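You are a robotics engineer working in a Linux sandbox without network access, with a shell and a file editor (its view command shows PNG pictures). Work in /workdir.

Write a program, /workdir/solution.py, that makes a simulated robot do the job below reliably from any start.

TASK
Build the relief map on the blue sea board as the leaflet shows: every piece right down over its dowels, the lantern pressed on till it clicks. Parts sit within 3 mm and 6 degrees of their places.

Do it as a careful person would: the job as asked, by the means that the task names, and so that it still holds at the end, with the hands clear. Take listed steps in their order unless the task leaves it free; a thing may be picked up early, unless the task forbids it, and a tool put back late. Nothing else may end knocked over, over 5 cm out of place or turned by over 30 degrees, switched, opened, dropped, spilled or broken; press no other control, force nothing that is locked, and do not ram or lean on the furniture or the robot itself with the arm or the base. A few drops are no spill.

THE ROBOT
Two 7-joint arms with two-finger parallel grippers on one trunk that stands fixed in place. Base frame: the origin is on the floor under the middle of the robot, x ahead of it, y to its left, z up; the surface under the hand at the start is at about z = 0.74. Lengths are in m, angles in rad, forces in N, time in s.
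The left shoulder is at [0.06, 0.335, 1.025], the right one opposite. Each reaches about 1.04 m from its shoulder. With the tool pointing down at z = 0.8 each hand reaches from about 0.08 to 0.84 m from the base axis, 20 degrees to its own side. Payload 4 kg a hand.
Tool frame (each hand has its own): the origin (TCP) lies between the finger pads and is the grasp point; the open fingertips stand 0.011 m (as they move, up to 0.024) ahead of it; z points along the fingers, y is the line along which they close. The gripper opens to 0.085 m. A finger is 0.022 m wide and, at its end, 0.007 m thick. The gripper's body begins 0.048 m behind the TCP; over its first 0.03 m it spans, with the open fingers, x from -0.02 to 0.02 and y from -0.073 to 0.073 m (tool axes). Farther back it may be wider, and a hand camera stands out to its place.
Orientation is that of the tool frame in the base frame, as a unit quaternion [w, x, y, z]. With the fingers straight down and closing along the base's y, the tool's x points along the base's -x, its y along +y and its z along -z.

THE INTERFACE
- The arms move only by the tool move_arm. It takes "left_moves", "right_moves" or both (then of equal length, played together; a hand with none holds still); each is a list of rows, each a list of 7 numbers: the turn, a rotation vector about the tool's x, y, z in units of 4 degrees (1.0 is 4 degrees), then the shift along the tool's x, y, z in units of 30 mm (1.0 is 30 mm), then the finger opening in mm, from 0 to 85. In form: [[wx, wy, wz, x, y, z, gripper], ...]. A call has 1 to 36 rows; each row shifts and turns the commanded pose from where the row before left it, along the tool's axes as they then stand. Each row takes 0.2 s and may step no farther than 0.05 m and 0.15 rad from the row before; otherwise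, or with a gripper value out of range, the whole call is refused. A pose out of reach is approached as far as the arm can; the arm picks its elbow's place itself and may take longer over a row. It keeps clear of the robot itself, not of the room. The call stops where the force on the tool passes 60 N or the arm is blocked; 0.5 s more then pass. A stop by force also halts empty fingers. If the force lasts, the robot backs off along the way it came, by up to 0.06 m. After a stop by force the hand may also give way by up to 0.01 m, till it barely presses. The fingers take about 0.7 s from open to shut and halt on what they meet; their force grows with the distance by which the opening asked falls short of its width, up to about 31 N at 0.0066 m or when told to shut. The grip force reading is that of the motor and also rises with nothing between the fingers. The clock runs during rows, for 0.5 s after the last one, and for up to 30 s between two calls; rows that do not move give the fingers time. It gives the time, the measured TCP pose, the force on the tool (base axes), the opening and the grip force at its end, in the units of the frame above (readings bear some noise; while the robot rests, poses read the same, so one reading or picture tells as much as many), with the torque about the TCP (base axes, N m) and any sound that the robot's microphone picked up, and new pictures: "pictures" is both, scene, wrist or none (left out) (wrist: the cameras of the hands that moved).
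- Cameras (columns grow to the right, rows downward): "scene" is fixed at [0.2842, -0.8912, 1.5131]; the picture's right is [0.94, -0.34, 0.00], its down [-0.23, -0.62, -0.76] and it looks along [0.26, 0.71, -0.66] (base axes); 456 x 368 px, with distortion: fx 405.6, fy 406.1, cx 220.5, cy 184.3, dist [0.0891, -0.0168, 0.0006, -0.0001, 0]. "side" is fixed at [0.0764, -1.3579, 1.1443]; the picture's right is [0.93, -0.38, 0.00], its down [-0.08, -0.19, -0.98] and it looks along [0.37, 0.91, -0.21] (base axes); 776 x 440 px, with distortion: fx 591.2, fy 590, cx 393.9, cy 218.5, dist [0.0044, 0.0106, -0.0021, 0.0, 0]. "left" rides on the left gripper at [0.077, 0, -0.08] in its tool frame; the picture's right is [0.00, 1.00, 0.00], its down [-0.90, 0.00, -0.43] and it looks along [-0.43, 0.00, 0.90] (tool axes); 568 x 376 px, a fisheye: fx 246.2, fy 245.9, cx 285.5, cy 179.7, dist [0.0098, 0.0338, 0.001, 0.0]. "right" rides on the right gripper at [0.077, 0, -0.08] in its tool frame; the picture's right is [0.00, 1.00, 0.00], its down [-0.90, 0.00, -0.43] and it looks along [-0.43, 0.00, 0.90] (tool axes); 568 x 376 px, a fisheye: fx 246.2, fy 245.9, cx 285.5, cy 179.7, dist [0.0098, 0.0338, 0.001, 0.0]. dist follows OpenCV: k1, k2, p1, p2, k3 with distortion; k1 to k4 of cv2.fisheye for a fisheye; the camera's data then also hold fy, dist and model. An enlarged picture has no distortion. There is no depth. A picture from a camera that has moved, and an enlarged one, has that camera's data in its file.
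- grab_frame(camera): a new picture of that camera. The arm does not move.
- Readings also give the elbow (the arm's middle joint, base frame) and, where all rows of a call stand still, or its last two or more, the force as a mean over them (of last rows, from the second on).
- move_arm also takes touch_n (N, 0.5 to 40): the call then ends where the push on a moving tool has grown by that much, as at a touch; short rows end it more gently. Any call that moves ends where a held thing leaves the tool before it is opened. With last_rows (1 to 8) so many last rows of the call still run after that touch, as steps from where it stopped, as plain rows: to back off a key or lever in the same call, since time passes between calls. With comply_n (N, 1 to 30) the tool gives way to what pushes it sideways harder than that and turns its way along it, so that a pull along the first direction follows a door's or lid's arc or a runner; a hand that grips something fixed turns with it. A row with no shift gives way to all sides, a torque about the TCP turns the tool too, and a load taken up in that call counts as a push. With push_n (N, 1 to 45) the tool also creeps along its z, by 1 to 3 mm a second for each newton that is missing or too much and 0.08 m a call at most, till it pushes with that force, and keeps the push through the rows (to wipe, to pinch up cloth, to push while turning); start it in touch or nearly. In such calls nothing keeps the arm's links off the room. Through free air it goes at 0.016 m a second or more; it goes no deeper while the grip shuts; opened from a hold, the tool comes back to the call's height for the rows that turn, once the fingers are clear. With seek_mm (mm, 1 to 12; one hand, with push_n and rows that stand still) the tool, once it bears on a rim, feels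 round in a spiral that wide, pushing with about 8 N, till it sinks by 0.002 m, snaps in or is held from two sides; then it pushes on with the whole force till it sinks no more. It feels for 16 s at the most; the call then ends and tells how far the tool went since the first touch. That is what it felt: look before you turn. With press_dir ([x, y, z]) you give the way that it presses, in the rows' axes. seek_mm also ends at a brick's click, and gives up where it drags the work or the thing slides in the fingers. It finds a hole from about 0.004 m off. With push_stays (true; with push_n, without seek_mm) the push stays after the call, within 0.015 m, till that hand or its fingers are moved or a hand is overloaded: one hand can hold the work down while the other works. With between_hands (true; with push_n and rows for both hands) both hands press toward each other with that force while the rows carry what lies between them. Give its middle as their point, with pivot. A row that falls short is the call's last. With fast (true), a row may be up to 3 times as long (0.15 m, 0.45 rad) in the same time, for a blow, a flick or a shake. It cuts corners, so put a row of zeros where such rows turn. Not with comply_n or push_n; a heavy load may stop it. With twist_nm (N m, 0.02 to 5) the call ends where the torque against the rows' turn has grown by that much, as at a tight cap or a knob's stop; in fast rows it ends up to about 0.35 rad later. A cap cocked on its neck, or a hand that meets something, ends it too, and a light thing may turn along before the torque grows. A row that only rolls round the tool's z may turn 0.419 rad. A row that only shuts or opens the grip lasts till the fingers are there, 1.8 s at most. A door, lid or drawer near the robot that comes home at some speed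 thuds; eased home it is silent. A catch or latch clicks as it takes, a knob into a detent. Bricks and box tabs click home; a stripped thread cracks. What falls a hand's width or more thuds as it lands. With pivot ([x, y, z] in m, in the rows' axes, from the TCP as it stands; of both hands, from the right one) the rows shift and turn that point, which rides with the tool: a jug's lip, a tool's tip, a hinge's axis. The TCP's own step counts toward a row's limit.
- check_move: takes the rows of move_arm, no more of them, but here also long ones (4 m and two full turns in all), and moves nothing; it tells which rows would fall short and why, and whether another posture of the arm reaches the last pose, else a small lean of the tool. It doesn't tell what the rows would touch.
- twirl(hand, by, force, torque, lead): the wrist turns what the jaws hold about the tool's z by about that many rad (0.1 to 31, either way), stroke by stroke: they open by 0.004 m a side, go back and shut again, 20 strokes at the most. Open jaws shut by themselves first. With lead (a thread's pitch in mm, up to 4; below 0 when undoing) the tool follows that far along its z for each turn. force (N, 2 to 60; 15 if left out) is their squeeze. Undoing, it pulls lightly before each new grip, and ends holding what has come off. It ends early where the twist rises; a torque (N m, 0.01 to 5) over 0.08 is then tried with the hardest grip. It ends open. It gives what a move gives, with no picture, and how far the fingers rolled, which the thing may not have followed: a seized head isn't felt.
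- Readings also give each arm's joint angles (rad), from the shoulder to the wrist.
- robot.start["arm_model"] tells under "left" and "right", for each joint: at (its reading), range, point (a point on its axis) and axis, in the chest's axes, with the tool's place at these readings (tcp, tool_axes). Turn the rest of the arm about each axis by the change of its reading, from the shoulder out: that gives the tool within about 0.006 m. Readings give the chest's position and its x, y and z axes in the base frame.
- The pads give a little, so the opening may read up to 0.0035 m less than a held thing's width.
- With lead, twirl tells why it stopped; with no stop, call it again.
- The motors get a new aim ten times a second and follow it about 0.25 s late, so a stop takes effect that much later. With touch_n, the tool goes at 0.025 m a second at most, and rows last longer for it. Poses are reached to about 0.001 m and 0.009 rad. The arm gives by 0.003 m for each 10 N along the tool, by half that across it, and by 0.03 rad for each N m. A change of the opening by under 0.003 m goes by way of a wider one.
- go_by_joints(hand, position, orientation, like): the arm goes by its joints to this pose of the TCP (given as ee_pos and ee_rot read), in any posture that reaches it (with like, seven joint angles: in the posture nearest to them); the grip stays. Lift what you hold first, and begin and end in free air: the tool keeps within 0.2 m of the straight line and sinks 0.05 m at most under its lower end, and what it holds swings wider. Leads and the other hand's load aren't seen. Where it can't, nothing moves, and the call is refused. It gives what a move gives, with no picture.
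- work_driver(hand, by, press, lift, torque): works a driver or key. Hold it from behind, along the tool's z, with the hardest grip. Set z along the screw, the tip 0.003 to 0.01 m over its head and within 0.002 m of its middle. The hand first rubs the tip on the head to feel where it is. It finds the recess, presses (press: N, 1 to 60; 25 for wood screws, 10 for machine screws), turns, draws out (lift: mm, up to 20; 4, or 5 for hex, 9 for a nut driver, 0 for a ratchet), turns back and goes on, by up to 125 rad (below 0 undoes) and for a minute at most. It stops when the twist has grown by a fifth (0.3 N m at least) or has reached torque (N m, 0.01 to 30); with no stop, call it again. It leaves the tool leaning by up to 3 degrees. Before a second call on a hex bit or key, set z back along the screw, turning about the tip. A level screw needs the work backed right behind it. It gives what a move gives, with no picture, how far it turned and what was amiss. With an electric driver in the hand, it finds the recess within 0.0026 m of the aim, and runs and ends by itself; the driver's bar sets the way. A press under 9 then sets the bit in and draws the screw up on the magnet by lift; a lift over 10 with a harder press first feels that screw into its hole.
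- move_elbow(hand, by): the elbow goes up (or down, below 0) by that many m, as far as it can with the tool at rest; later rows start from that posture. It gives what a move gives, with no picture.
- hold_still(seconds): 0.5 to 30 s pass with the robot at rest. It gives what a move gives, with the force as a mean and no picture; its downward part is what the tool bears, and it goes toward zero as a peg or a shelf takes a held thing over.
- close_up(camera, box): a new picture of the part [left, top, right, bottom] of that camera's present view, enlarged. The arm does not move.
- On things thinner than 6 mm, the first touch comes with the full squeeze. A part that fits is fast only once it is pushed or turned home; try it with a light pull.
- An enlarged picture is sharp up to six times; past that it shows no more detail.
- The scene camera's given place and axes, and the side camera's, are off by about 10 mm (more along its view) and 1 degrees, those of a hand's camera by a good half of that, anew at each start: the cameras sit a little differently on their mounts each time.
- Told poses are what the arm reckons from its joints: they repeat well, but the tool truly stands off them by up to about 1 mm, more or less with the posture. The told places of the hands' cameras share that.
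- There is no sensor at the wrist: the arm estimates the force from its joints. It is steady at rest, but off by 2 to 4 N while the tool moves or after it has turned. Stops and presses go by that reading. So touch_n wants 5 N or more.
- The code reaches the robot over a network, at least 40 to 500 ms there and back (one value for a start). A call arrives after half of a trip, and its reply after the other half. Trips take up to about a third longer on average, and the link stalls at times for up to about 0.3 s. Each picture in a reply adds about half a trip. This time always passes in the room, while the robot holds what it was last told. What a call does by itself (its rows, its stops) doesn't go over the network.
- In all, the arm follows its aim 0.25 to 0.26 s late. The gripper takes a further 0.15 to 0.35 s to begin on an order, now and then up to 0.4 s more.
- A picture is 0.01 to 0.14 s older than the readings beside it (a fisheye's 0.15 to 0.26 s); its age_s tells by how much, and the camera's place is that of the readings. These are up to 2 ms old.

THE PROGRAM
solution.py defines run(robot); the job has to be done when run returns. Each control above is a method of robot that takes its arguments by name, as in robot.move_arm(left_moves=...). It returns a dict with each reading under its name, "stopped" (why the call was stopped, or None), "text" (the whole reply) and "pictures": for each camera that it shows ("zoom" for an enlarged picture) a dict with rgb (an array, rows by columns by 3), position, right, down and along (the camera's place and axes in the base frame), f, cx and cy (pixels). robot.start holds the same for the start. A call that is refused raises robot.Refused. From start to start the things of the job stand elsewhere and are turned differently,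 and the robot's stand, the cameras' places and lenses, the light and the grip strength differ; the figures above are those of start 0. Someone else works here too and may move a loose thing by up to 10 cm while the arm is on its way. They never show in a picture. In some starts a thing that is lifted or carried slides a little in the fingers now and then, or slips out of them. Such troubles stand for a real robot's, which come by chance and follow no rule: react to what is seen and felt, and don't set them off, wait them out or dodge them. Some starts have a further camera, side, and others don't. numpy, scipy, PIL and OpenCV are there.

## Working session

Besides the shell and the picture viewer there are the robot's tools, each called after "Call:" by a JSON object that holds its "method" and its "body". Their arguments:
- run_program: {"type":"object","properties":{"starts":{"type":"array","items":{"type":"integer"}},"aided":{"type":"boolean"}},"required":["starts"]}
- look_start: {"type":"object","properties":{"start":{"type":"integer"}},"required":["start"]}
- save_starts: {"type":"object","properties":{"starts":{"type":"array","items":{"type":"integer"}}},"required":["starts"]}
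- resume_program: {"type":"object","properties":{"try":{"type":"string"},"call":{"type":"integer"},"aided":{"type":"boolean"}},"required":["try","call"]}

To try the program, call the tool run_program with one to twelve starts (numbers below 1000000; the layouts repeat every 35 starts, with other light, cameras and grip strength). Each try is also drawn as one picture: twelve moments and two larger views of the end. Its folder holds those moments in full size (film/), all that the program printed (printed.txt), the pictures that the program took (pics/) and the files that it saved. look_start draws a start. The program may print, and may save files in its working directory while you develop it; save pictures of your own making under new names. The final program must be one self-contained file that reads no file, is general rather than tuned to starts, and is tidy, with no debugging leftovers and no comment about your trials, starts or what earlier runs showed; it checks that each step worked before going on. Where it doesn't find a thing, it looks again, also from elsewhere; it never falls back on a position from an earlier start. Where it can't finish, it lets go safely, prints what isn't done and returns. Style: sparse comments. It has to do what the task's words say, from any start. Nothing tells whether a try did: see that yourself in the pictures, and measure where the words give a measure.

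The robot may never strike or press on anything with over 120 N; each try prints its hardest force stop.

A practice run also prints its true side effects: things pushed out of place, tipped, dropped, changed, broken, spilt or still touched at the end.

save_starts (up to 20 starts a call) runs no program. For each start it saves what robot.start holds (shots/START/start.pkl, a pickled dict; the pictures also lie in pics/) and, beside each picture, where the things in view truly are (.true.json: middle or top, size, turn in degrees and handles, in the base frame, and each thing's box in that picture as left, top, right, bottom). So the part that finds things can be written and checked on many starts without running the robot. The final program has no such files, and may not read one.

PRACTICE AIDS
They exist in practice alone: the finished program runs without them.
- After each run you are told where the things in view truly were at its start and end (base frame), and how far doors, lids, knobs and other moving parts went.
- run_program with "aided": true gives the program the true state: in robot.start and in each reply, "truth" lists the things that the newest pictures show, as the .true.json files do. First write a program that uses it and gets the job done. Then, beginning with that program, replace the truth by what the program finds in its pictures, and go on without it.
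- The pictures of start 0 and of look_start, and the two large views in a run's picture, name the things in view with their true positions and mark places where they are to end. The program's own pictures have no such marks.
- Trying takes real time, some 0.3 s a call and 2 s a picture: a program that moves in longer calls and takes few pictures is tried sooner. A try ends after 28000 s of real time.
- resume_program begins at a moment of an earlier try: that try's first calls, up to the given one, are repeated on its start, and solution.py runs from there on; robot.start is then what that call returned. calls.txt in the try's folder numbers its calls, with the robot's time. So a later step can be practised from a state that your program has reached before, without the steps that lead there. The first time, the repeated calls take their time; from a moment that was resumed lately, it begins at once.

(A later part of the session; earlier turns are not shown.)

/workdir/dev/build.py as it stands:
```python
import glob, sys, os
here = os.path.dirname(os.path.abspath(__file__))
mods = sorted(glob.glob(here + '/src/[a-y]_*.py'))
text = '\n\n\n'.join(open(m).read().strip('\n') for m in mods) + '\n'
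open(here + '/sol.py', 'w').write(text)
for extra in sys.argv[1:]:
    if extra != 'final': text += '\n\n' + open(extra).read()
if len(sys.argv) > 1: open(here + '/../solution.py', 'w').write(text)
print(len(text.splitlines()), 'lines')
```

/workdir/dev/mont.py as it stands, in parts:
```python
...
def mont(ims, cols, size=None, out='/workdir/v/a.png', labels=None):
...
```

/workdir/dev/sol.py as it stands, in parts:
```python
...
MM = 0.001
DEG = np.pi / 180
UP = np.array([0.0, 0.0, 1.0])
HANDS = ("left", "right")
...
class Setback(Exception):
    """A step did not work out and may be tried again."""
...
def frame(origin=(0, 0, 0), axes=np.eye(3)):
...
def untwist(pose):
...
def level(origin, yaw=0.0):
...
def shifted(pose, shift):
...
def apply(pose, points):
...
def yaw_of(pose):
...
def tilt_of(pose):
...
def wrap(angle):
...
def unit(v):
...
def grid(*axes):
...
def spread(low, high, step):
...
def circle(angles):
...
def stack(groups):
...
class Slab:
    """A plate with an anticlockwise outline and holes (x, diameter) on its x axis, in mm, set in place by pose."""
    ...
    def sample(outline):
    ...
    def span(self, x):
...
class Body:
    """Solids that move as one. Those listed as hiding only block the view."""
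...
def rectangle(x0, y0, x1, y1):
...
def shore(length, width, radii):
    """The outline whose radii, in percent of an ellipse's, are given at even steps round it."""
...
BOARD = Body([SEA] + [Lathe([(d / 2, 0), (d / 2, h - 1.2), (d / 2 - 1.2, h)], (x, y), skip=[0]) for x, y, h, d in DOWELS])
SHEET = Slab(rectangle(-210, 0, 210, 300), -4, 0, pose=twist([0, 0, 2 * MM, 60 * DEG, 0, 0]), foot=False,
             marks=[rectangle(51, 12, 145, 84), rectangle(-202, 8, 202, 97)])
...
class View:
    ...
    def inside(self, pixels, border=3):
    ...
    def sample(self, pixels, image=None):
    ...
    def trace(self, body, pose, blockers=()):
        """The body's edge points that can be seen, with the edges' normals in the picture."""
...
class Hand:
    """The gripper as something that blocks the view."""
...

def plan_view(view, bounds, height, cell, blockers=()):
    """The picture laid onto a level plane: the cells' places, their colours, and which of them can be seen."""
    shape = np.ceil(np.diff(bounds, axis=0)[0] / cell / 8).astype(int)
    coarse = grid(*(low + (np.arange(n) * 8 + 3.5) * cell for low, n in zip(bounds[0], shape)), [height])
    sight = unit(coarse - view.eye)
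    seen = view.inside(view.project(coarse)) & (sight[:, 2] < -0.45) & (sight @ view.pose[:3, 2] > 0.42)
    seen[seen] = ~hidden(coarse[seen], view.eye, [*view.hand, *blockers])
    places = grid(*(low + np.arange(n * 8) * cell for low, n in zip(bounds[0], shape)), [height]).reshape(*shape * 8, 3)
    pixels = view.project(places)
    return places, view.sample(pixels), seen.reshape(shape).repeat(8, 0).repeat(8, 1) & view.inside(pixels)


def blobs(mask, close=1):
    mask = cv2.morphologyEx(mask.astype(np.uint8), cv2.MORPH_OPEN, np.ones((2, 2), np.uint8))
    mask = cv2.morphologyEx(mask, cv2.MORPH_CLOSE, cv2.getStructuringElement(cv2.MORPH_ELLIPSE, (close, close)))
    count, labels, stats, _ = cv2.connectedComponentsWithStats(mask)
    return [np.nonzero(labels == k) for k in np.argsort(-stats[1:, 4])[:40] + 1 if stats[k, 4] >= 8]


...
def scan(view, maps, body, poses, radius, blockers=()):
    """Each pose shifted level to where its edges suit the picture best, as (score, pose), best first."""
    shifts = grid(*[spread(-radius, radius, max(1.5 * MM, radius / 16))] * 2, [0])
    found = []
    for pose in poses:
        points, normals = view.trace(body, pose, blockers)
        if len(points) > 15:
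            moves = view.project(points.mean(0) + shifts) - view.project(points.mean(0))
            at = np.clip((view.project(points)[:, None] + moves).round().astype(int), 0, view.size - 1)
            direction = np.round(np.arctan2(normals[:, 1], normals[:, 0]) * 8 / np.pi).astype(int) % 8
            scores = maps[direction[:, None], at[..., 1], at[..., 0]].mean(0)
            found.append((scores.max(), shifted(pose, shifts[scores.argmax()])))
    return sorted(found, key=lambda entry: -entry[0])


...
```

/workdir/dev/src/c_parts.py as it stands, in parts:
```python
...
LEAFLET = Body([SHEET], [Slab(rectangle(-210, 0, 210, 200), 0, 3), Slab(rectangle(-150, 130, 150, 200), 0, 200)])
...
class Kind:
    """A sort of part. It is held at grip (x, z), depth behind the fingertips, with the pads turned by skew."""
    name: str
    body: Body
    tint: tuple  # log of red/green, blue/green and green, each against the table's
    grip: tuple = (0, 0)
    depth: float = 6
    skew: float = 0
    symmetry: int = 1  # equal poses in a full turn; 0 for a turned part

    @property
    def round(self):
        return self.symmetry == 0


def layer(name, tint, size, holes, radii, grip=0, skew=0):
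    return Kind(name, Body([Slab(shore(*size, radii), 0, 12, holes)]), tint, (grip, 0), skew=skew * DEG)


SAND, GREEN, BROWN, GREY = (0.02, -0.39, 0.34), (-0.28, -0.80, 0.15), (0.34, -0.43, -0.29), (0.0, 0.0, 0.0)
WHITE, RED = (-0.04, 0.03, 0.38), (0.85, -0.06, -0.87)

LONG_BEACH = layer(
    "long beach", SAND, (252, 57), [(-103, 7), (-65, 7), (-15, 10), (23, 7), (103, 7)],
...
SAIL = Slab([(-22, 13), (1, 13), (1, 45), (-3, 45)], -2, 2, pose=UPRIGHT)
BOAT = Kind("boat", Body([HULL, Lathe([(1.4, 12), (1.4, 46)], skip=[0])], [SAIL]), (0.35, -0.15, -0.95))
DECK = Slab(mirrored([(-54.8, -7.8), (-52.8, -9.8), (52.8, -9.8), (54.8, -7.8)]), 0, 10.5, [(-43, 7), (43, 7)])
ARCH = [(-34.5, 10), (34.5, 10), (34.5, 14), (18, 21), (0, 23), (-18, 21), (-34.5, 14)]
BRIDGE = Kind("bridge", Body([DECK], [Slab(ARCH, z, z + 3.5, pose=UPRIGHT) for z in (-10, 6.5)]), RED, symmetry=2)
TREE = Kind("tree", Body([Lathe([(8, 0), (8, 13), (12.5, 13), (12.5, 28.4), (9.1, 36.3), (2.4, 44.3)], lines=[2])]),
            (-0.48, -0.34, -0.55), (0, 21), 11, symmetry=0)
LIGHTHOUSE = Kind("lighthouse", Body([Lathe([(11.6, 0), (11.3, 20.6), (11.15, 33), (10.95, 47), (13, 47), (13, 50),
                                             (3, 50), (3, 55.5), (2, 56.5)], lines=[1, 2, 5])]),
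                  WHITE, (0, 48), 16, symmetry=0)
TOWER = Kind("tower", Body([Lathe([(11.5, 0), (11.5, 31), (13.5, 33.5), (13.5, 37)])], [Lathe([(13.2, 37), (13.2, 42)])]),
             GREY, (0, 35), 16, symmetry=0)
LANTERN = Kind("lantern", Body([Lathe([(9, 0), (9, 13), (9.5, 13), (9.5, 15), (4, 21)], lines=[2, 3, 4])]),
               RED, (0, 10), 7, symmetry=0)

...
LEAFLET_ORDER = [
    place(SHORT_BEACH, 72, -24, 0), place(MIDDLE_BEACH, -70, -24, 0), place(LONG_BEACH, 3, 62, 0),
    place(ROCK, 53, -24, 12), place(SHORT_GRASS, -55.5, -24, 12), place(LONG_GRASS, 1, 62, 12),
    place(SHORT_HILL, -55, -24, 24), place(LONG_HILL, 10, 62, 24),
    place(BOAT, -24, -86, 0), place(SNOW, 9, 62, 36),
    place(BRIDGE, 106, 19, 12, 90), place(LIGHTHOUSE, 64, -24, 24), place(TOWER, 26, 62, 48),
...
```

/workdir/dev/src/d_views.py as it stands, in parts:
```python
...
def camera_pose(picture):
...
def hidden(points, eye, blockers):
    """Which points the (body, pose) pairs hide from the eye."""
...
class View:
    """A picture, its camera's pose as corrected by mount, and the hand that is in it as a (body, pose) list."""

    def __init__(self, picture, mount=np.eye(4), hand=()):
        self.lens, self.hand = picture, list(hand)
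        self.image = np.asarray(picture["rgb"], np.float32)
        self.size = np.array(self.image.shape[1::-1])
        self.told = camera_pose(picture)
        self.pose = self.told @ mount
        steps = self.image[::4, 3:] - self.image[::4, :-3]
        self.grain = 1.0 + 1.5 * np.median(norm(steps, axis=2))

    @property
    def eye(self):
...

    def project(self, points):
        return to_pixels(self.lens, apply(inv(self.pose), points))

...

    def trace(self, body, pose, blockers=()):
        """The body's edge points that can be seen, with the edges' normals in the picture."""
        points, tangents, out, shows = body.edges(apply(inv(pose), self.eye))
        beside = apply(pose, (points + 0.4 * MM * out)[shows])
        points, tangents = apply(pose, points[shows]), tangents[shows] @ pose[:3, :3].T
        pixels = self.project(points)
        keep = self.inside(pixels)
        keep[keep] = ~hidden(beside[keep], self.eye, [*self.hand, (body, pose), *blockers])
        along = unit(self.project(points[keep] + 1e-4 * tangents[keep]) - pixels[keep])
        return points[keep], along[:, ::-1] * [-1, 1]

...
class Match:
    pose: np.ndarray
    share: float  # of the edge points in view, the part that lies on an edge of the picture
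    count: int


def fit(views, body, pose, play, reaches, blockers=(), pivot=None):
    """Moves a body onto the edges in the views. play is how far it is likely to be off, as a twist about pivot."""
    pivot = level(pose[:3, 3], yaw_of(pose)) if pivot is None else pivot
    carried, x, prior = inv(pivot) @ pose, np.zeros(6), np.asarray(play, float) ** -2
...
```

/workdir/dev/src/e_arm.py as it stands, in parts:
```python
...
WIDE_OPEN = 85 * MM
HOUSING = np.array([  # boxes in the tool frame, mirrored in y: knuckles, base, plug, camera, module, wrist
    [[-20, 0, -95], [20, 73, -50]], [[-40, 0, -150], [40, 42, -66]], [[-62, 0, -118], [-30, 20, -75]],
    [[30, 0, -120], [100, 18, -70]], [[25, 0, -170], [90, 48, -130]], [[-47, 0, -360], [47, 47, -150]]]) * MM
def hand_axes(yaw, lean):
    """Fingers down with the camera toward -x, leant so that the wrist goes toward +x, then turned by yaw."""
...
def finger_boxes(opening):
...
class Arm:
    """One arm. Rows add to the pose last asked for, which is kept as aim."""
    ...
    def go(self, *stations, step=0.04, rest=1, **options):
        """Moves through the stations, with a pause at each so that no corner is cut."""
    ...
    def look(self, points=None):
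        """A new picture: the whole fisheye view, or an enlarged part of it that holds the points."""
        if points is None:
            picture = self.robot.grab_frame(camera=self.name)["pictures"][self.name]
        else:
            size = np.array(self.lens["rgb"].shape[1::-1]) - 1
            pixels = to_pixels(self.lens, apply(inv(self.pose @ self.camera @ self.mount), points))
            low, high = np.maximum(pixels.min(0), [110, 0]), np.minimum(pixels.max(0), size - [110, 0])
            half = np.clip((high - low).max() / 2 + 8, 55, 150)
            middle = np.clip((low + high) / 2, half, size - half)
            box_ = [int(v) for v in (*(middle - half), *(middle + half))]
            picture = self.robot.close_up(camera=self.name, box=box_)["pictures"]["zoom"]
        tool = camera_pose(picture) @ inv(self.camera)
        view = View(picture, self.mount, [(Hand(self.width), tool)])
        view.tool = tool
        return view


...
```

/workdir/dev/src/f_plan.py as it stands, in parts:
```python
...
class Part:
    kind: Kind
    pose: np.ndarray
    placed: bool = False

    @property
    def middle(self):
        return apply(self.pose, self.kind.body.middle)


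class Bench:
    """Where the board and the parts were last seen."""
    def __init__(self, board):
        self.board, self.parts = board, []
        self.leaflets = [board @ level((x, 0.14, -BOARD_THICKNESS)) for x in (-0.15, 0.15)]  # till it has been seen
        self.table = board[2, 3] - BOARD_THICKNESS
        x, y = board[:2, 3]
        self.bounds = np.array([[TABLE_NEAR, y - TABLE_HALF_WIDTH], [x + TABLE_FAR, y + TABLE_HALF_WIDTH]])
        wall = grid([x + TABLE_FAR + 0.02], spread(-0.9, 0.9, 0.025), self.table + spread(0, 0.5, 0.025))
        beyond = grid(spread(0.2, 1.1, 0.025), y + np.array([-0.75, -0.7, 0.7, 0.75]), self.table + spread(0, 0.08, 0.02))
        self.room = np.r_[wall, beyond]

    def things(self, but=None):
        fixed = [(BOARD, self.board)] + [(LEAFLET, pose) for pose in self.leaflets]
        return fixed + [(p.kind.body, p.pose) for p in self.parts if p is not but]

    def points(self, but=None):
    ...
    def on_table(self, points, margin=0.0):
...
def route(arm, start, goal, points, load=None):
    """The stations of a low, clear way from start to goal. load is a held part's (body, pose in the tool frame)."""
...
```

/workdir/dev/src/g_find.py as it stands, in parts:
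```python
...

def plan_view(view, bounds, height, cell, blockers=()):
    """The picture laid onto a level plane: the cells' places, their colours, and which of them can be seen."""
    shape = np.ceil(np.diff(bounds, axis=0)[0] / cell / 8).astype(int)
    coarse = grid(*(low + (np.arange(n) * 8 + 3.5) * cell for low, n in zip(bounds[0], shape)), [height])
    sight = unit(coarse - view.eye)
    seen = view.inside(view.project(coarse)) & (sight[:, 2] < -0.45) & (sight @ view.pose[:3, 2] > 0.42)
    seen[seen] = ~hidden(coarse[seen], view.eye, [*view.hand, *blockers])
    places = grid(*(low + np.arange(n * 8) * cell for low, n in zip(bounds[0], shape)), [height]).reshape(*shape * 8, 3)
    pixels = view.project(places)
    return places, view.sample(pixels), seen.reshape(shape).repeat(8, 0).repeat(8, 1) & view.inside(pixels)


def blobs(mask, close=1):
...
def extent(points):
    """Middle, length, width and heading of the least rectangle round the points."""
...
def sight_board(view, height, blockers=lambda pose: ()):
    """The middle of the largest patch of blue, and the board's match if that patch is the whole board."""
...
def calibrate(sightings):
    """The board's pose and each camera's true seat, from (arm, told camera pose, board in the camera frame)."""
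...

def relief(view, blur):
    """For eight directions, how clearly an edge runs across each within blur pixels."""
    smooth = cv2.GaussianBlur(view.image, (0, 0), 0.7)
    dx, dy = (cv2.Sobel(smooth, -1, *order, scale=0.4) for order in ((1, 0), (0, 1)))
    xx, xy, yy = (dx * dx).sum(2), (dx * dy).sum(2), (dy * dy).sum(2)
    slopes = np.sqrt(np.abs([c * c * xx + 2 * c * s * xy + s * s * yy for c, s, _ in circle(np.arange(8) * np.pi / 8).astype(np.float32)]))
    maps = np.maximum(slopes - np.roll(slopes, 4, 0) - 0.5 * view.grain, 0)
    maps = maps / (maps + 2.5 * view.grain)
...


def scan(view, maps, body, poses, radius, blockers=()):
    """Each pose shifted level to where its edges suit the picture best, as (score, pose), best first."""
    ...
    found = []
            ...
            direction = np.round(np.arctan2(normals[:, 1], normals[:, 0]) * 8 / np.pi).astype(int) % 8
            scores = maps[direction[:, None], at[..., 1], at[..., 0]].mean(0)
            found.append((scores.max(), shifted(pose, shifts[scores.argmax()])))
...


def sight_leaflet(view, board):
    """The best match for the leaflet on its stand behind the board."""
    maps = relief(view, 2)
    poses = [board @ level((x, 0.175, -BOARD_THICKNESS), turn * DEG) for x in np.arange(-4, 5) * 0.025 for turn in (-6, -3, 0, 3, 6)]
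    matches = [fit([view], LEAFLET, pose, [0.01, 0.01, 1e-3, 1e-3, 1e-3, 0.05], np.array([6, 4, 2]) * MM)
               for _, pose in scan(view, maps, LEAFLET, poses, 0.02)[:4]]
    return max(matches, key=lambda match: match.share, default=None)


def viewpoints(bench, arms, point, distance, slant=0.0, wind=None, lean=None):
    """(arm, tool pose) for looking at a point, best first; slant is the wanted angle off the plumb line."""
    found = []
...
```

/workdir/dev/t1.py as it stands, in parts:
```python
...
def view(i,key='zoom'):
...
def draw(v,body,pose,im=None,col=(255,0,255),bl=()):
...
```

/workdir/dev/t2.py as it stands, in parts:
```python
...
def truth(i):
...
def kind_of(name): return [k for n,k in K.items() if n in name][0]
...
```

```bash
cd /workdir/dev; python - <<'EOF'
s=open('src/c_parts.py').read()
s=s.replace("    tint: tuple  # log of red/green, blue/green and green, each against the table's\n","    tints: tuple  # by which it stands out from the table\n")
s=s.replace("Body([Slab(shore(*size, radii), 0, 12, holes)]), tint,","Body([Slab(shore(*size, radii), 0, 12, holes)]), (tint,),")
a=s.index('SAND, GREEN'); b=s.index('LONG_BEACH =')
s=s[:a]+'''TINTS = {  # log of red/green, blue/green and green, each against the table's
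    "table": (0, 0, 0), "shade": (0.03, -0.04, -0.45), "white": (-0.04, 0.03, 0.38), "sand": (0.02, -0.39, 0.3),
    "green": (-0.28, -0.8, 0.1), "fir": (-0.48, -0.34, -0.55), "brown": (0.34, -0.43, -0.29),
    "walnut": (0.38, -0.17, -0.9), "red": (0.85, -0.06, -0.87),
}

'''+s[b:]
for a,b in (('SAND','sand'),('GREEN','green'),('BROWN','brown'),('GREY','shade'),('WHITE','white')): s=s.replace('", %s, ('%a,'", "%s", ('%b)
s=s.replace("(0.35, -0.15, -0.95))",'("walnut",))').replace("RED, symmetry=2",'("red",), symmetry=2').replace("(-0.48, -0.34, -0.55), (0, 21)",'("fir",), (0, 21)')
s=s.replace("WHITE, (0, 48)",'("white", "red"), (0, 48)').replace("GREY, (0, 35)",'("shade",), (0, 35)').replace("RED, (0, 10)",'("red",), (0, 10)')
open('src/c_parts.py','w').write(s)
s=open('src/g_find.py').read()
s=s.replace('''def viewpoints(''','''def patches(view, bench):
    """(tint, middle, length, heading) of everything in view that stands out from the table."""
    fixed = bench.things(loose=False)
    places, colours, seen = plan_view(view, bench.bounds, bench.table + 10 * MM, 1.5 * MM, fixed)
    seen &= bench.on_table(places)
    if seen.sum() < 500:
        return []
    red, green, blue = np.moveaxis(np.log(colours + 4), -1, 0)
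    tint = np.stack([red - green, blue - green, green], -1)
    tint -= np.median(tint[seen], 0)
    plain = seen & (np.hypot(tint[..., 0], tint[..., 1]) < 0.12)
    light = np.clip(128 + 100 * np.where(plain, tint[..., 2], 0), 0, 255).astype(np.uint8)
    light = cv2.resize(cv2.medianBlur(np.ascontiguousarray(light[::4, ::4]), 17), light.shape[::-1])
    tint[..., 2] -= (light - 128.0) / 100
    labels = np.zeros(seen.shape, int)
    labels[seen] = (((tint[seen][:, None] - np.array(list(TINTS.values()))) / [0.12, 0.14, 0.4]) ** 2).sum(2).argmin(1)
    found = []
    for label, name in list(enumerate(TINTS))[1:]:
        for blob in blobs(labels == label, 5):
            middle, length, width, heading = extent(places[blob])
            if length > 5 * MM and (name == "shade" or len(blob[0]) > 40):
                found.append((name, middle, length, heading))
    return found


def identify(view, bench, kind, patch, rests):
    """The best match of a kind of part, lying in one of the given ways, at a patch."""
    _, middle, length, heading = patch
    sight = (middle - view.eye) / (view.eye[2] - middle[2])
    fixed, matches = bench.things(loose=False), []
    for rest in rests:
        skin = apply(rest, kind.body.skin)
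        centre, size = (skin.min(0) + skin.max(0)) / 2, np.ptp(skin, axis=0)
        smear = size[2] * norm(sight[:2])
        plain = "shade" in kind.tints
        if length > 1.25 * size[:2].max() + smear + 0.012 or not plain and length < 0.4 * size[:2].max():
            continue
        whole = not plain and length > 0.8 * size[0] > 2 * smear
        if kind.round and tilt_of(rest) < 0.1:
            turns = [0]
        elif whole:
            turns = [heading + flip + off * DEG for flip in (0, np.pi)[:3 - max(kind.symmetry, 1)] for off in (-6, -3, 0, 3, 6)]
        else:
            turns = spread(0, 2 * np.pi / max(kind.symmetry, 1), min(0.008 / size[0], 0.2))[:-1]
        above = middle + sight * (middle[2] - bench.table - centre[2])
        poses = [level((*above[:2], bench.table), turn) @ shifted(rest, -centre * [1, 1, 0]) for turn in turns]
        radius = 0.006 + 0.5 * smear + (0 if whole else 0.5 * max(size[0] - length, 0))
        ranked = scan(view, kind.body, poses, radius)
        flipped = [entry for entry in ranked if entry[1][:3, 0] @ ranked[0][1][:3, 0] < 0]
        for score, pose in ranked[:1] + flipped[:1]:
            if score > 0.25:
                matches.append(fit([view], kind.body, pose, ON_TABLE, np.array([3, 1.5, 1]) * MM, fixed))
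    return max(matches, key=lambda match: match.share, default=None)


def detect(view, bench, kinds, rests=lambda kind: [np.eye(4)]):
    """The (kind, match) pairs found in a view, and the patches that they leave unexplained."""
    found, left = [], patches(view, bench)

    def unexplained(patch):
        beside = patch[1] + 4 * MM * np.r_[np.zeros((1, 3)), circle(np.arange(4) * np.pi / 2)] - 9 * MM * UP
        return not hidden(beside, view.eye, [(kind.body, match.pose) for kind, match in found]).any()

    for patch in sorted(left, key=lambda patch: (patch[0] == "shade", -patch[2])):
        if unexplained(patch):
            tried = [(kind, identify(view, bench, kind, patch, rests(kind))) for kind in kinds if patch[0] in kind.tints]
            good = [(kind, match) for kind, match in tried if match and match.sure]
            if good:
                kind, match = max(good, key=lambda entry: entry[1].share)
                if all(norm(match.pose[:2, 3] - other.pose[:2, 3]) > 0.015 for _, other in found):
                    found.append((kind, match))
    return found, [patch for patch in left if unexplained(patch)]


def viewpoints(''')
s=s.replace("def scan(view, maps, body, poses, radius, blockers=()):","def scan(view, body, poses, radius, blockers=()):").replace("scores = maps[","scores = view.relief[")
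a=s.index('def relief('); b=s.index('def scan(')
s=s[:a]+s[b:]
s=s.replace("    maps = relief(view, 2)\n","").replace("scan(view, maps, LEAFLET","scan(view, LEAFLET")
s=s.replace("def plan_view(","ON_TABLE = [5 * MM, 5 * MM, 0.3 * MM, 1e-3, 1e-3, 0.1]\n\n\ndef plan_view(")
open('src/g_find.py','w').write(s)
s=open('src/d_views.py').read()
s=s.replace('''    def project(self, points):''','''    @functools.cached_property
    def relief(self):
        """For eight directions, how clearly an edge runs across each at or beside a pixel."""
        smooth = cv2.GaussianBlur(self.image, (0, 0), 0.7)
        dx, dy = (cv2.Sobel(smooth, -1, *order, scale=0.4) for order in ((1, 0), (0, 1)))
        xx, xy, yy = (dx * dx).sum(2), (dx * dy).sum(2), (dy * dy).sum(2)
        ways = circle(np.arange(8) * np.pi / 8).astype(np.float32)
        slopes = np.sqrt(np.abs([c * c * xx + 2 * c * s * xy + s * s * yy for c, s, _ in ways]))
        clear = np.maximum(slopes - np.roll(slopes, 4, 0) - np.float32(0.5 * self.grain), 0)
        blur = 1 + (self.lens["f"] > 300) + (self.lens["f"] > 600)
        return np.stack([cv2.GaussianBlur(cv2.dilate(c / (c + 2 * self.grain), np.ones((2 * blur + 1,) * 2)), (0, 0), blur)
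                         for c in clear])

    def project(self, points):''')
s=s.replace('''    count: int
''','''    count: int

    @property
    def sure(self):
        return self.share > 0.72 and self.count >= 20
''')
open('src/d_views.py','w').write(s)
s=open('src/f_plan.py').read()
s=s.replace("def things(self, but=None):","def things(self, but=None, loose=True):").replace("if p is not but]","if p is not but and (loose or p.placed)]")
open('src/f_plan.py','w').write(s)
EOF
python build.py; cat > t9.py <<'EOF'
from t1 import *
from t2 import truth, kind_of
KINDS=list(dict.fromkeys(k for k,_ in LEAFLET_ORDER))
b=Bench(level(x[:3],x[3])); b.leaflets=[b.board@level([-.012,.174,-.02],-.02)]
T=truth(0); ims=[]
for i,key in [(0,'cam'),(4,'cam'),(5,'cam'),(8,'cam'),(19,'cam'),(24,'cam'),(25,'cam'),(26,'cam'),(27,'cam'),(33,'cam'),(50,'cam'),(43,'cam')]:
    v=view(i,key); v.hand=[(Hand(.085),v.told@inv(frame([.077,0,-.08],np.array([[0,-.9025,-.4305],[1,0,0],[0,-.4305,.9025]]))))]
    t=time.time(); F,U=detect(v,b,KINDS); t=time.time()-t; row=[]; im=v.lens['rgb'].copy()
    for k,m in F:
        d=[(norm(m.pose[:2,3]-q['centre'][:2])*1000,wrap((yaw_of(m.pose)-q['yaw']*DEG)*k.symmetry)/DEG) for q in T if kind_of(q['name']) is k]
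        row.append('%s %.2f'%(k.name,m.share)+(' BAD(%.0f,%.0f)'%min(d) if d and (min(d)[0]>4 or abs(min(d)[1])>6) else '')); draw(v,k.body,m.pose,im)
    for p in U:
        u=v.project(p[1]).astype(int); cv2.putText(im,p[0][:2],tuple(u),0,.4,(0,255,255),1)
    print(i,'%.1fs'%t,len(U),', '.join(row)); ims.append(im)
mont(ims,3)
EOF
python t9.py
```

```text
1044 lines
0 22.2s 53 long beach 1.00, middle beach 1.00, bridge 0.84, long hill 0.99, short grass 0.99, short hill 0.99, long grass 0.97, tree 0.97, tree 0.97, tree 0.98, lantern 0.94, tower 1.00, rock 0.79 BAD(463,-130)
4 14.2s 53 long beach 1.00, long hill 0.99, snow 0.97, tree 0.96, lighthouse 0.83, rock 0.77 BAD(304,113), rock 0.76 BAD(184,111), rock 0.75 BAD(384,-92), rock 0.74 BAD(564,-119)
5 10.3s 30 long grass 0.96, middle beach 0.97, long hill 0.99, rock 0.79 BAD(230,114)
8 6.3s 13 long beach 0.98, long grass 0.96, middle beach 1.00, long hill 1.00, snow 1.00 BAD(422,151)
19 19.8s 49 long beach 1.00, middle beach 1.00, bridge 0.84, long hill 0.99, long grass 0.97, short grass 1.00, short hill 0.99, snow 0.74, tree 0.98, tree 1.00, tree 0.98, lantern 0.91, tower 0.98, rock 0.77 BAD(134,-59)
24 13.0s 24 short beach 1.00, bridge 0.86, short grass 0.99, tree 0.98, tree 0.97, lighthouse 0.86, lantern 0.82, rock 0.74 BAD(201,175)
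25 7.0s 20 bridge 0.92, short grass 1.00, short hill 1.00, boat 0.93, tree 0.93, lantern 0.85, tower 0.98, rock 0.99
26 7.1s 19 bridge 0.87, snow 0.80 BAD(622,152), short hill 0.99, boat 0.93, short grass 1.00, tree 1.00, lantern 0.82, tower 0.87, rock 0.96
27 11.3s 26 bridge 0.91, short grass 1.00, snow 0.77 BAD(616,152), short hill 1.00, tree 0.98, boat 0.98, lantern 0.78, tower 0.84, rock 1.00
33 12.3s 37 bridge 0.79, short hill 1.00, boat 0.83, tree 1.00, lantern 0.90, tower 0.90, rock 0.98
50 7.7s 18 bridge 0.92, short grass 1.00, boat 0.96, short hill 1.00, tree 1.00, lantern 1.00, rock 1.00, tower 0.85
43 8.2s 23 short hill 0.99, boat 0.79, tree 1.00, lantern 0.80, rock 1.00, tower 0.88
```

View /workdir/v/a.png

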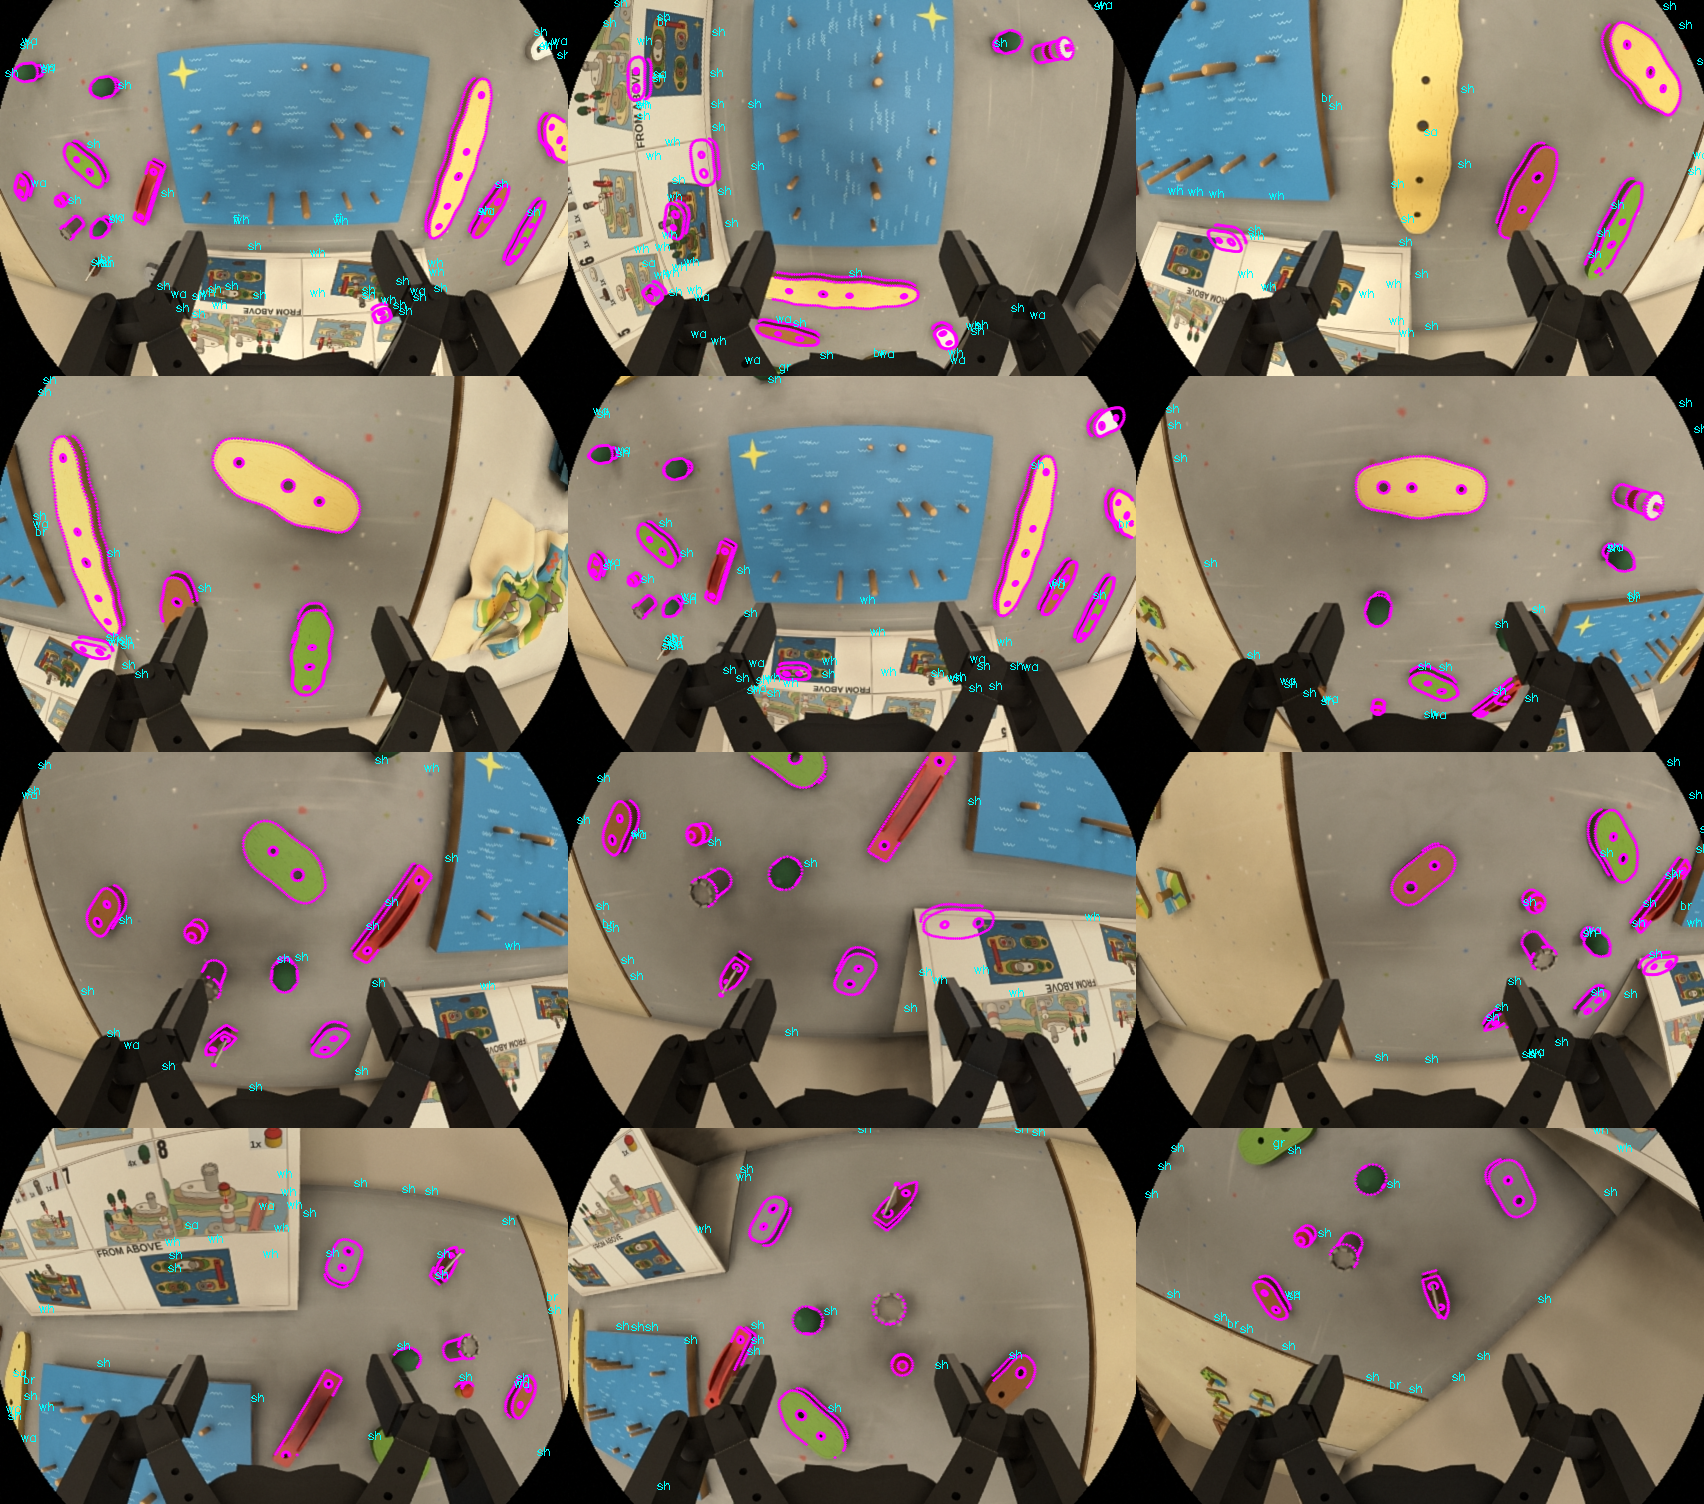

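```bash
cd /workdir/dev; python - <<'EOF'
s=open('src/c_parts.py').read()
s=s.replace("rectangle(-210, 0, 210, 300), -4, 0","rectangle(-210, 0, 210, 300), -9, 0")
open('src/c_parts.py','w').write(s)
s=open('src/g_find.py').read()
a=s.index('def plan_view('); b=s.index('def blobs(')
s=s[:a]+'''def plan_view(view, bounds, height, cell, blockers=()):
    """The picture laid onto a level plane: the cells' places, their colours, and which of them can be seen."""
    coarse = grid(*(np.arange(low, high, 6 * cell) for low, high in bounds.T), [height])
    sight = unit(coarse - view.eye)
    seen = view.inside(view.project(coarse)) & (sight[:, 2] < -0.5) & (sight @ view.pose[:3, 2] > 0.5)
    covered = seen.copy()
    covered[seen] = hidden(coarse[seen], view.eye, [*view.hand, *blockers])
    shape = len(np.unique(coarse[:, 0])), -1
    seen = seen.reshape(shape) & (cv2.dilate(covered.reshape(shape).astype(np.uint8), np.ones((3, 3))) == 0)
    spans = [np.flatnonzero(seen.any(axis)) if seen.any() else [0] for axis in (1, 0)]
    ticks = [low + (np.arange(6 * span[0], 6 * span[-1] + 6) - 2.5) * cell for low, span in zip(bounds[0], spans)]
    places = grid(*ticks, [height]).reshape(len(ticks[0]), -1, 3)
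    seen = seen[spans[0][0]:spans[0][-1] + 1, spans[1][0]:spans[1][-1] + 1].repeat(6, 0).repeat(6, 1)
    pixels = view.project(places)
    return places, view.sample(pixels), seen & view.inside(pixels)


'''+s[b:]
s=s.replace('''            if length > 5 * MM and (name == "shade" or len(blob[0]) > 40):''','''            if length > 5 * MM and (sharpness[blob].max() > 0.22 if name == "shade" else len(blob[0]) > 40):''')
s=s.replace('''    labels = np.zeros(seen.shape, int)
''','''    sharpness = cv2.morphologyEx(green, cv2.MORPH_GRADIENT, np.ones((3, 3)))
    labels = np.zeros(seen.shape, int)
''')
s=s.replace("beside = patch[1] + 4 * MM * np.r_[np.zeros((1, 3)), circle(np.arange(4) * np.pi / 2)] - 9 * MM * UP","beside = patch[1] + grid(*[(-7 * MM, 0, 7 * MM)] * 2, [-9 * MM])")
s=s.replace("def scan(view, body, poses, radius, blockers=()):","def scan(view, body, poses, radius):").replace("view.trace(body, pose, blockers)\n        if len(points) > 15","view.trace(body, pose)\n        if len(points) > 15")
s=s.replace("        if len(points) > 15:\n","        if len(points) > 15:\n            points, normals = (a[::1 + len(points) // 100] for a in (points, normals))\n")
s=s.replace("max(1.5 * MM, radius / 16)","max(1.5 * MM, radius / 12)")
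open('src/g_find.py','w').write(s)
EOF
python build.py; python -m cProfile -o /tmp/p.out t9.py; python -c "
import pstats; pstats.Stats('/tmp/p.out').sort_stats('cumtime').print_stats('sol.py',16)" | tail -20 | cut -c1-130
```

```text
1051 lines
0 7.9s 11 long beach 1.00, bridge 0.84, long hill 0.99, short grass 0.99, tree 0.98, middle beach 1.00, tree 0.98, lantern 0.94, tower 1.00
4 3.2s 13 long hill 0.99, snow 0.97, tree 0.96, lighthouse 0.83, rock 0.85 BAD(381,-67)
5 6.1s 9 middle beach 0.97, long grass 0.96, long hill 0.99, snow 0.83 BAD(413,152)
8 3.6s 4 long beach 0.98, long grass 0.96, middle beach 1.00, long hill 1.00
19 6.5s 13 long beach 1.00, bridge 0.84, long hill 0.99, short grass 1.00, middle beach 1.00, tree 1.00, tree 0.98, tree 1.00, lantern 0.91, tower 0.98, rock 0.81 BAD(313,-21)
24 4.5s 6 short beach 1.00, short grass 0.99, tree 0.98, tree 0.97, lighthouse 0.86
25 4.5s 10 bridge 0.92, short grass 1.00, short hill 1.00, boat 0.94, tree 0.93, lantern 0.90, rock 0.99, tower 0.98
26 3.7s 5 bridge 0.87, short hill 0.99, boat 0.93, short grass 0.79 BAD(2,177), tree 1.00, lantern 0.82, tower 0.87, rock 0.96
27 3.8s 4 bridge 0.91, short grass 1.00, short hill 1.00, tree 1.00, boat 0.97, lantern 0.78, tower 0.82, rock 1.00
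33 5.2s 7 bridge 0.79, boat 0.84, short hill 1.00, tree 1.00, tower 0.90, rock 0.98
50 3.4s 3 short grass 1.00, boat 0.96, bridge 1.00, short hill 1.00, tree 0.98, lantern 1.00, rock 1.00, tower 0.85
43 4.9s 13 boat 0.88, short hill 0.99, tree 1.00, lantern 0.82, rock 1.00, tower 0.88

   ncalls  tottime  percall  cumtime  percall filename:lineno(function)
       12    0.010    0.001   57.462    4.788 /workdir/dev/sol.py:1017(detect)
      361    0.078    0.000   55.244    0.153 /workdir/dev/sol.py:987(identify)
      271    6.347    0.023   47.081    0.174 /workdir/dev/sol.py:937(scan)
     9369    0.618    0.000   40.094    0.004 /workdir/dev/sol.py:418(trace)
     9993    4.548    0.000   33.989    0.003 /workdir/dev/sol.py:362(hidden)
     9381   12.425    0.001   23.066    0.002 /workdir/dev/sol.py:652(contains)
      419    0.342    0.001    7.777    0.019 /workdir/dev/sol.py:454(fit)
    49299    0.108    0.000    4.906    0.000 /workdir/dev/sol.py:404(project)
    10412    1.832    0.000    4.388    0.000 /workdir/dev/sol.py:191(contains)
     9369    0.047    0.000    3.912    0.000 /workdir/dev/sol.py:203(edges)
    49299    1.111    0.000    3.733    0.000 /workdir/dev/sol.py:351(to_pixels)
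     8934    0.397    0.000    3.053    0.000 /workdir/dev/sol.py:170(edges)
       12    0.306    0.025    1.940    0.162 /workdir/dev/sol.py:961(patches)
        1    0.000    0.000    1.129    1.129 /workdir/dev/sol.py:1(<module>)
       12    0.003    0.000    1.071    0.089 /workdir/dev/sol.py:876(plan_view)
   156165    0.961    0.000    0.961    0.000 /workdir/dev/sol.py:48(apply)
```

```bash
cd /workdir/dev; python - <<'EOF'
s=open('src/d_views.py').read()
s=s.replace('''    """A picture, its camera's pose as corrected by mount, and the hand that is in it as a (body, pose) list."""

    def __init__(self, picture, mount=np.eye(4), hand=()):
        self.lens, self.hand = picture, list(hand)
''','''    """A picture with its camera's pose, as corrected by mount. A hand's picture also has the tool's pose and boxes."""

    def __init__(self, picture, mount=np.eye(4), tool=np.eye(4), boxes=np.zeros((0, 2, 3))):
        self.lens, self.tool, self.boxes = picture, tool, boxes
''')
s=s.replace('''    def trace(self, body''','''    def covered(self, points, blockers):
        """Which points lie behind the hand or the blockers."""
        start, eye = apply(inv(self.tool), points)[:, None, None], apply(inv(self.tool), self.eye)
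        crossings = np.sort((self.boxes - start) / (eye - start + 1e-12), axis=2)
        result = (np.maximum(crossings[:, :, 0].max(2), 0) < np.minimum(crossings[:, :, 1].min(2), 1)).any(1)
        result[~result] = hidden(points[~result], self.eye, blockers)
        return result

    def trace(self, body''')
s=s.replace("~hidden(beside[keep], self.eye, [*self.hand, (body, pose), *blockers])","~self.covered(beside[keep], [(body, pose), *blockers])")
s=s.replace('''    @property
    def sure(self):
        return self.share > 0.72 and self.count >= 20
''','''    def shows(self, kind):
        return self.share > (0.86 if kind.flat else 0.72) and self.count >= 20
''')
open('src/d_views.py','w').write(s)
s=open('src/c_parts.py').read()
s=s.replace('''        return self.symmetry == 0
''','''        return self.symmetry == 0

    @property
    def flat(self):
        return len(self.body.bulk) == 1 and not self.round
''')
open('src/c_parts.py','w').write(s)
s=open('src/e_arm.py').read()
s=s[:s.index("        tool = camera_pose(picture)")]+'''        return self.view(picture, self.width)

    def view(self, picture, width):
        boxes = np.r_[finger_boxes(width), HOUSING[1:2]] + [[-2 * MM], [2 * MM]]
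        boxes = np.r_[boxes, np.sort(boxes * [1, -1, 1], axis=1)]
        return View(picture, self.mount, camera_pose(picture) @ inv(self.camera), boxes)
'''
open('src/e_arm.py','w').write(s)
s=open('src/f_plan.py').read()
s=s.replace('''    kind: Kind
    pose: np.ndarray
    placed: bool = False
''','''    kind: Kind
    pose: np.ndarray = None  # where it was last seen
    lost: bool = True
    placed: bool = False
''').replace("self.board, self.parts = board, []","self.board, self.parts = board, [Part(kind) for kind, _ in LEAFLET_ORDER]").replace("if p is not but and (loose or p.placed)]","if p is not but and not p.lost and (loose or p.placed)]")
open('src/f_plan.py','w').write(s)
s=open('src/g_find.py').read()
s=s.replace("hidden(coarse[seen], view.eye, [*view.hand, *blockers])","view.covered(coarse[seen], blockers)")
a=s.index('def detect('); b=s.index('def viewpoints(')
s=s[:a]+'''def refresh(view, bench, rests=lambda part: [np.eye(4)], but=None):
    """Brings the loose parts up to date with a view. Gives those seen, and the patches that nothing explains."""
    seen, doubted = [], []
    loose = [part for part in bench.parts if not part.placed and part is not but]
    for part in loose:
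        if not part.lost and view.inside(view.project(part.middle), -40):
            others = bench.things(part)
            match = fit([view], part.kind.body, part.pose, ON_TABLE, np.array([2.5, 1.2, 0.8]) * MM, others)
            in_full = view.inside(view.project(apply(part.pose, part.kind.body.skin))).mean() > 0.6
            if match.shows(part.kind):
                seen.append(part)
                part.pose = match.pose if in_full else part.pose
            elif in_full and match.count > 30 and match.share < 0.65:
                doubted.append(part)

    def unexplained(patch):
        beside = patch[1] + grid(*[(-7 * MM, 0, 7 * MM)] * 2, [-9 * MM])
        there = [(p.kind.body, p.pose) for p in loose if not p.lost and p not in doubted]
        return not hidden(beside, view.eye, there).any()

    left = sorted(patches(view, bench), key=lambda patch: (patch[0] == "shade", -patch[2]))
    for patch in filter(unexplained, left):
        away = {p: 0.13 if p.lost else norm(p.middle - patch[1]) for p in loose if p not in seen and patch[0] in p.kind.tints}
        tried = {}
        for part in sorted(away, key=lambda p: away[p] - 0.1 * (p in doubted)):
            if away[part] < 0.16 and part.kind not in tried:
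                tried[part.kind] = part, identify(view, bench, part.kind, patch, rests(part))
        good = [(part, match) for part, match in tried.values() if match and match.shows(part.kind)]
        if good:
            part, match = max(good, key=lambda entry: entry[1].share)
            if all(norm(match.pose[:2, 3] - other.pose[:2, 3]) > 0.015 for other in seen):
                part.pose, part.lost = match.pose, False
                seen.append(part)
                doubted = [p for p in doubted if p is not part]
    for part in doubted:
        part.lost = True
    return seen, list(filter(unexplained, left))


'''+s[b:]
open('src/g_find.py','w').write(s)
EOF
cat > src/h_job.py <<'EOF'
# ---------------------------------------------------------------- the job

def around(point, size):
    return point + grid(*[(-size, 0, size)] * 2, [0])


class Job:
    def __init__(self, robot):
        self.robot = robot
        self.arms = [Arm(robot, name) for name in HANDS]
        self.bench = None

    # -- moving about

    def park(self, arm):
        rest = frame((0.36, 0.56 * arm.side, self.bench.table + 0.27), hand_axes(arm.side * 1.6, 0))
        if norm(arm.aim[:3, 3] - rest[:3, 3]) > 0.02:
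            self.travel(arm, rest, alone=False)

    def travel(self, arm, goal, part=None, held=None, alone=True):
        if alone:
            self.park(next(other for other in self.arms if other is not arm))
        load = None if part is None else (part.kind.body, held)
        stations = route(arm, arm.aim, goal, self.bench.points(part), load)
        if stations is None:
            raise Setback("no clear way")
        stopped = arm.go(*stations, rest=2)
        if stopped:
            raise Setback(f"stopped on the way: {stopped}")

    def look_at(self, point, distance, arms=None, size=0.25, **wishes):
        """A view of the place from the best viewpoint that can be reached; without a size, the whole fisheye view."""
        for arm, tool in itertools.islice(viewpoints(self.bench, arms or self.arms, point, distance, **wishes), 6):
            try:
                arm.opening = WIDE_OPEN
                self.travel(arm, tool)
                return arm.look(around(point, size) if size else None)
            except Setback as trouble:
                print("looking from elsewhere:", trouble)
        raise Setback("no viewpoint")

    # -- finding things

    def find_board(self):
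        start, height = self.robot.start, 0.76
        views = [arm.view(start["pictures"][arm.name], arm.width) for arm in self.arms] + [View(start["pictures"]["scene"])]
        for view in views:
            middle, match = sight_board(view, height)
            if match:
                self.bench = Bench(level((*match.pose[:2, 3], height), yaw_of(match.pose)))
                return
        raise Setback("no board")

    def survey(self):
        bench, sightings, shots = self.bench, [], []
        x, y = bench.board[:2, 3]
        for arm in self.arms:
            for wind, lean in ((0.3, 0), (1.8, 10), (3.2, 40), (4.4, 10)):
                view = self.look_at(bench.board[:3, 3], 0.27, [arm], 0.17, wind=wind, lean=lean * DEG)
                match = sight_board(view, bench.board[2, 3])[1]
                if match:
                    sightings.append((arm, view.told, inv(view.pose) @ match.pose))
            view = self.look_at(apply(bench.board, np.array([0, 0.17, 0.02])), 0.34, [arm], None, wind=3.2, lean=50 * DEG)
            shots.append((arm, view))
            for point in ((0.76, y + arm.side * 0.39), (0.46, y + arm.side * 0.39), (0.42, y + arm.side * 0.06)):
                shots.append((arm, self.look_at(np.r_[point, bench.table], 0.42, [arm])))
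        board, mounts, miss = calibrate(sightings)
        print("calibration", len(sightings), miss)
        self.bench = bench = Bench(board)
        for arm, view in shots:
            arm.mount = mounts[arm]
            view.pose = view.told @ arm.mount
        matches = [sight_leaflet(view, board) for _, view in shots[::4]]
        print("leaflet", [(untwist(inv(board) @ m.pose).round(3), m.share, m.count) for m in matches])
        bench.leaflets = [max(matches, key=lambda m: m.share).pose]
        for k, (_, view) in enumerate(shots):
            if k % 4:
                refresh(view, bench)
        print("missing", [p.kind.name for p in bench.parts if p.lost])
EOF
cat > x_log.py <<'EOF'
import pickle, time
np.set_printoptions(precision=2, suppress=True, linewidth=200)
LOG = dict(views=[], calls=[])
T0 = time.time()
_look, _play = Arm.look, Arm.play
def look(self, points=None):
    v = _look(self, points)
    pic = dict(v.lens); pic['rgb'] = cv2.imencode('.png', pic['rgb'])[1]
    j = LOG.get('job'); b = j and j.bench
    state = b and dict(board=b.board, leaflets=b.leaflets, parts=[(p.kind.name, p.pose, p.lost, p.placed) for p in b.parts])
    LOG['views'].append(dict(pic=pic, arm=self.name, width=self.width, mount=self.mount, camera=self.camera, state=state, tag=LOG.get('tag'), ncall=len(LOG['calls']), t=self.reply['t']))
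    return v
def play(self, poses, **o):
    r = _play(self, poses, **o)
    LOG['calls'].append(dict(arm=self.name, n=len(poses), goal=poses[-1], pose=self.pose, o=o, r=r, text=self.reply['text'], tag=LOG.get('tag'), opening=self.opening, real=time.time() - T0, t=self.reply['t']))
    return r
Arm.look, Arm.play = look, play
def dump():
    j = LOG.pop('job', None)
    if j and j.bench: LOG['end'] = dict(board=j.bench.board, leaflets=j.bench.leaflets, mounts={a.name: a.mount for a in j.arms}, parts=[(p.kind.name, p.pose, p.lost, p.placed) for p in j.bench.parts])
    pickle.dump(LOG, open('log.pkl', 'wb'))
    print('real %.0f s, cpu %.0f s, %d calls, %d views' % (time.time() - T0, time.process_time(), len(LOG['calls']), len(LOG['views'])))
EOF
cat > x1.py <<'EOF'
def run(robot):
    job = LOG['job'] = Job(robot)
    try:
        job.find_board(); job.survey()
    finally:
        dump()
EOF
python build.py x_log.py x1.py
```

```text
1186 lines
```

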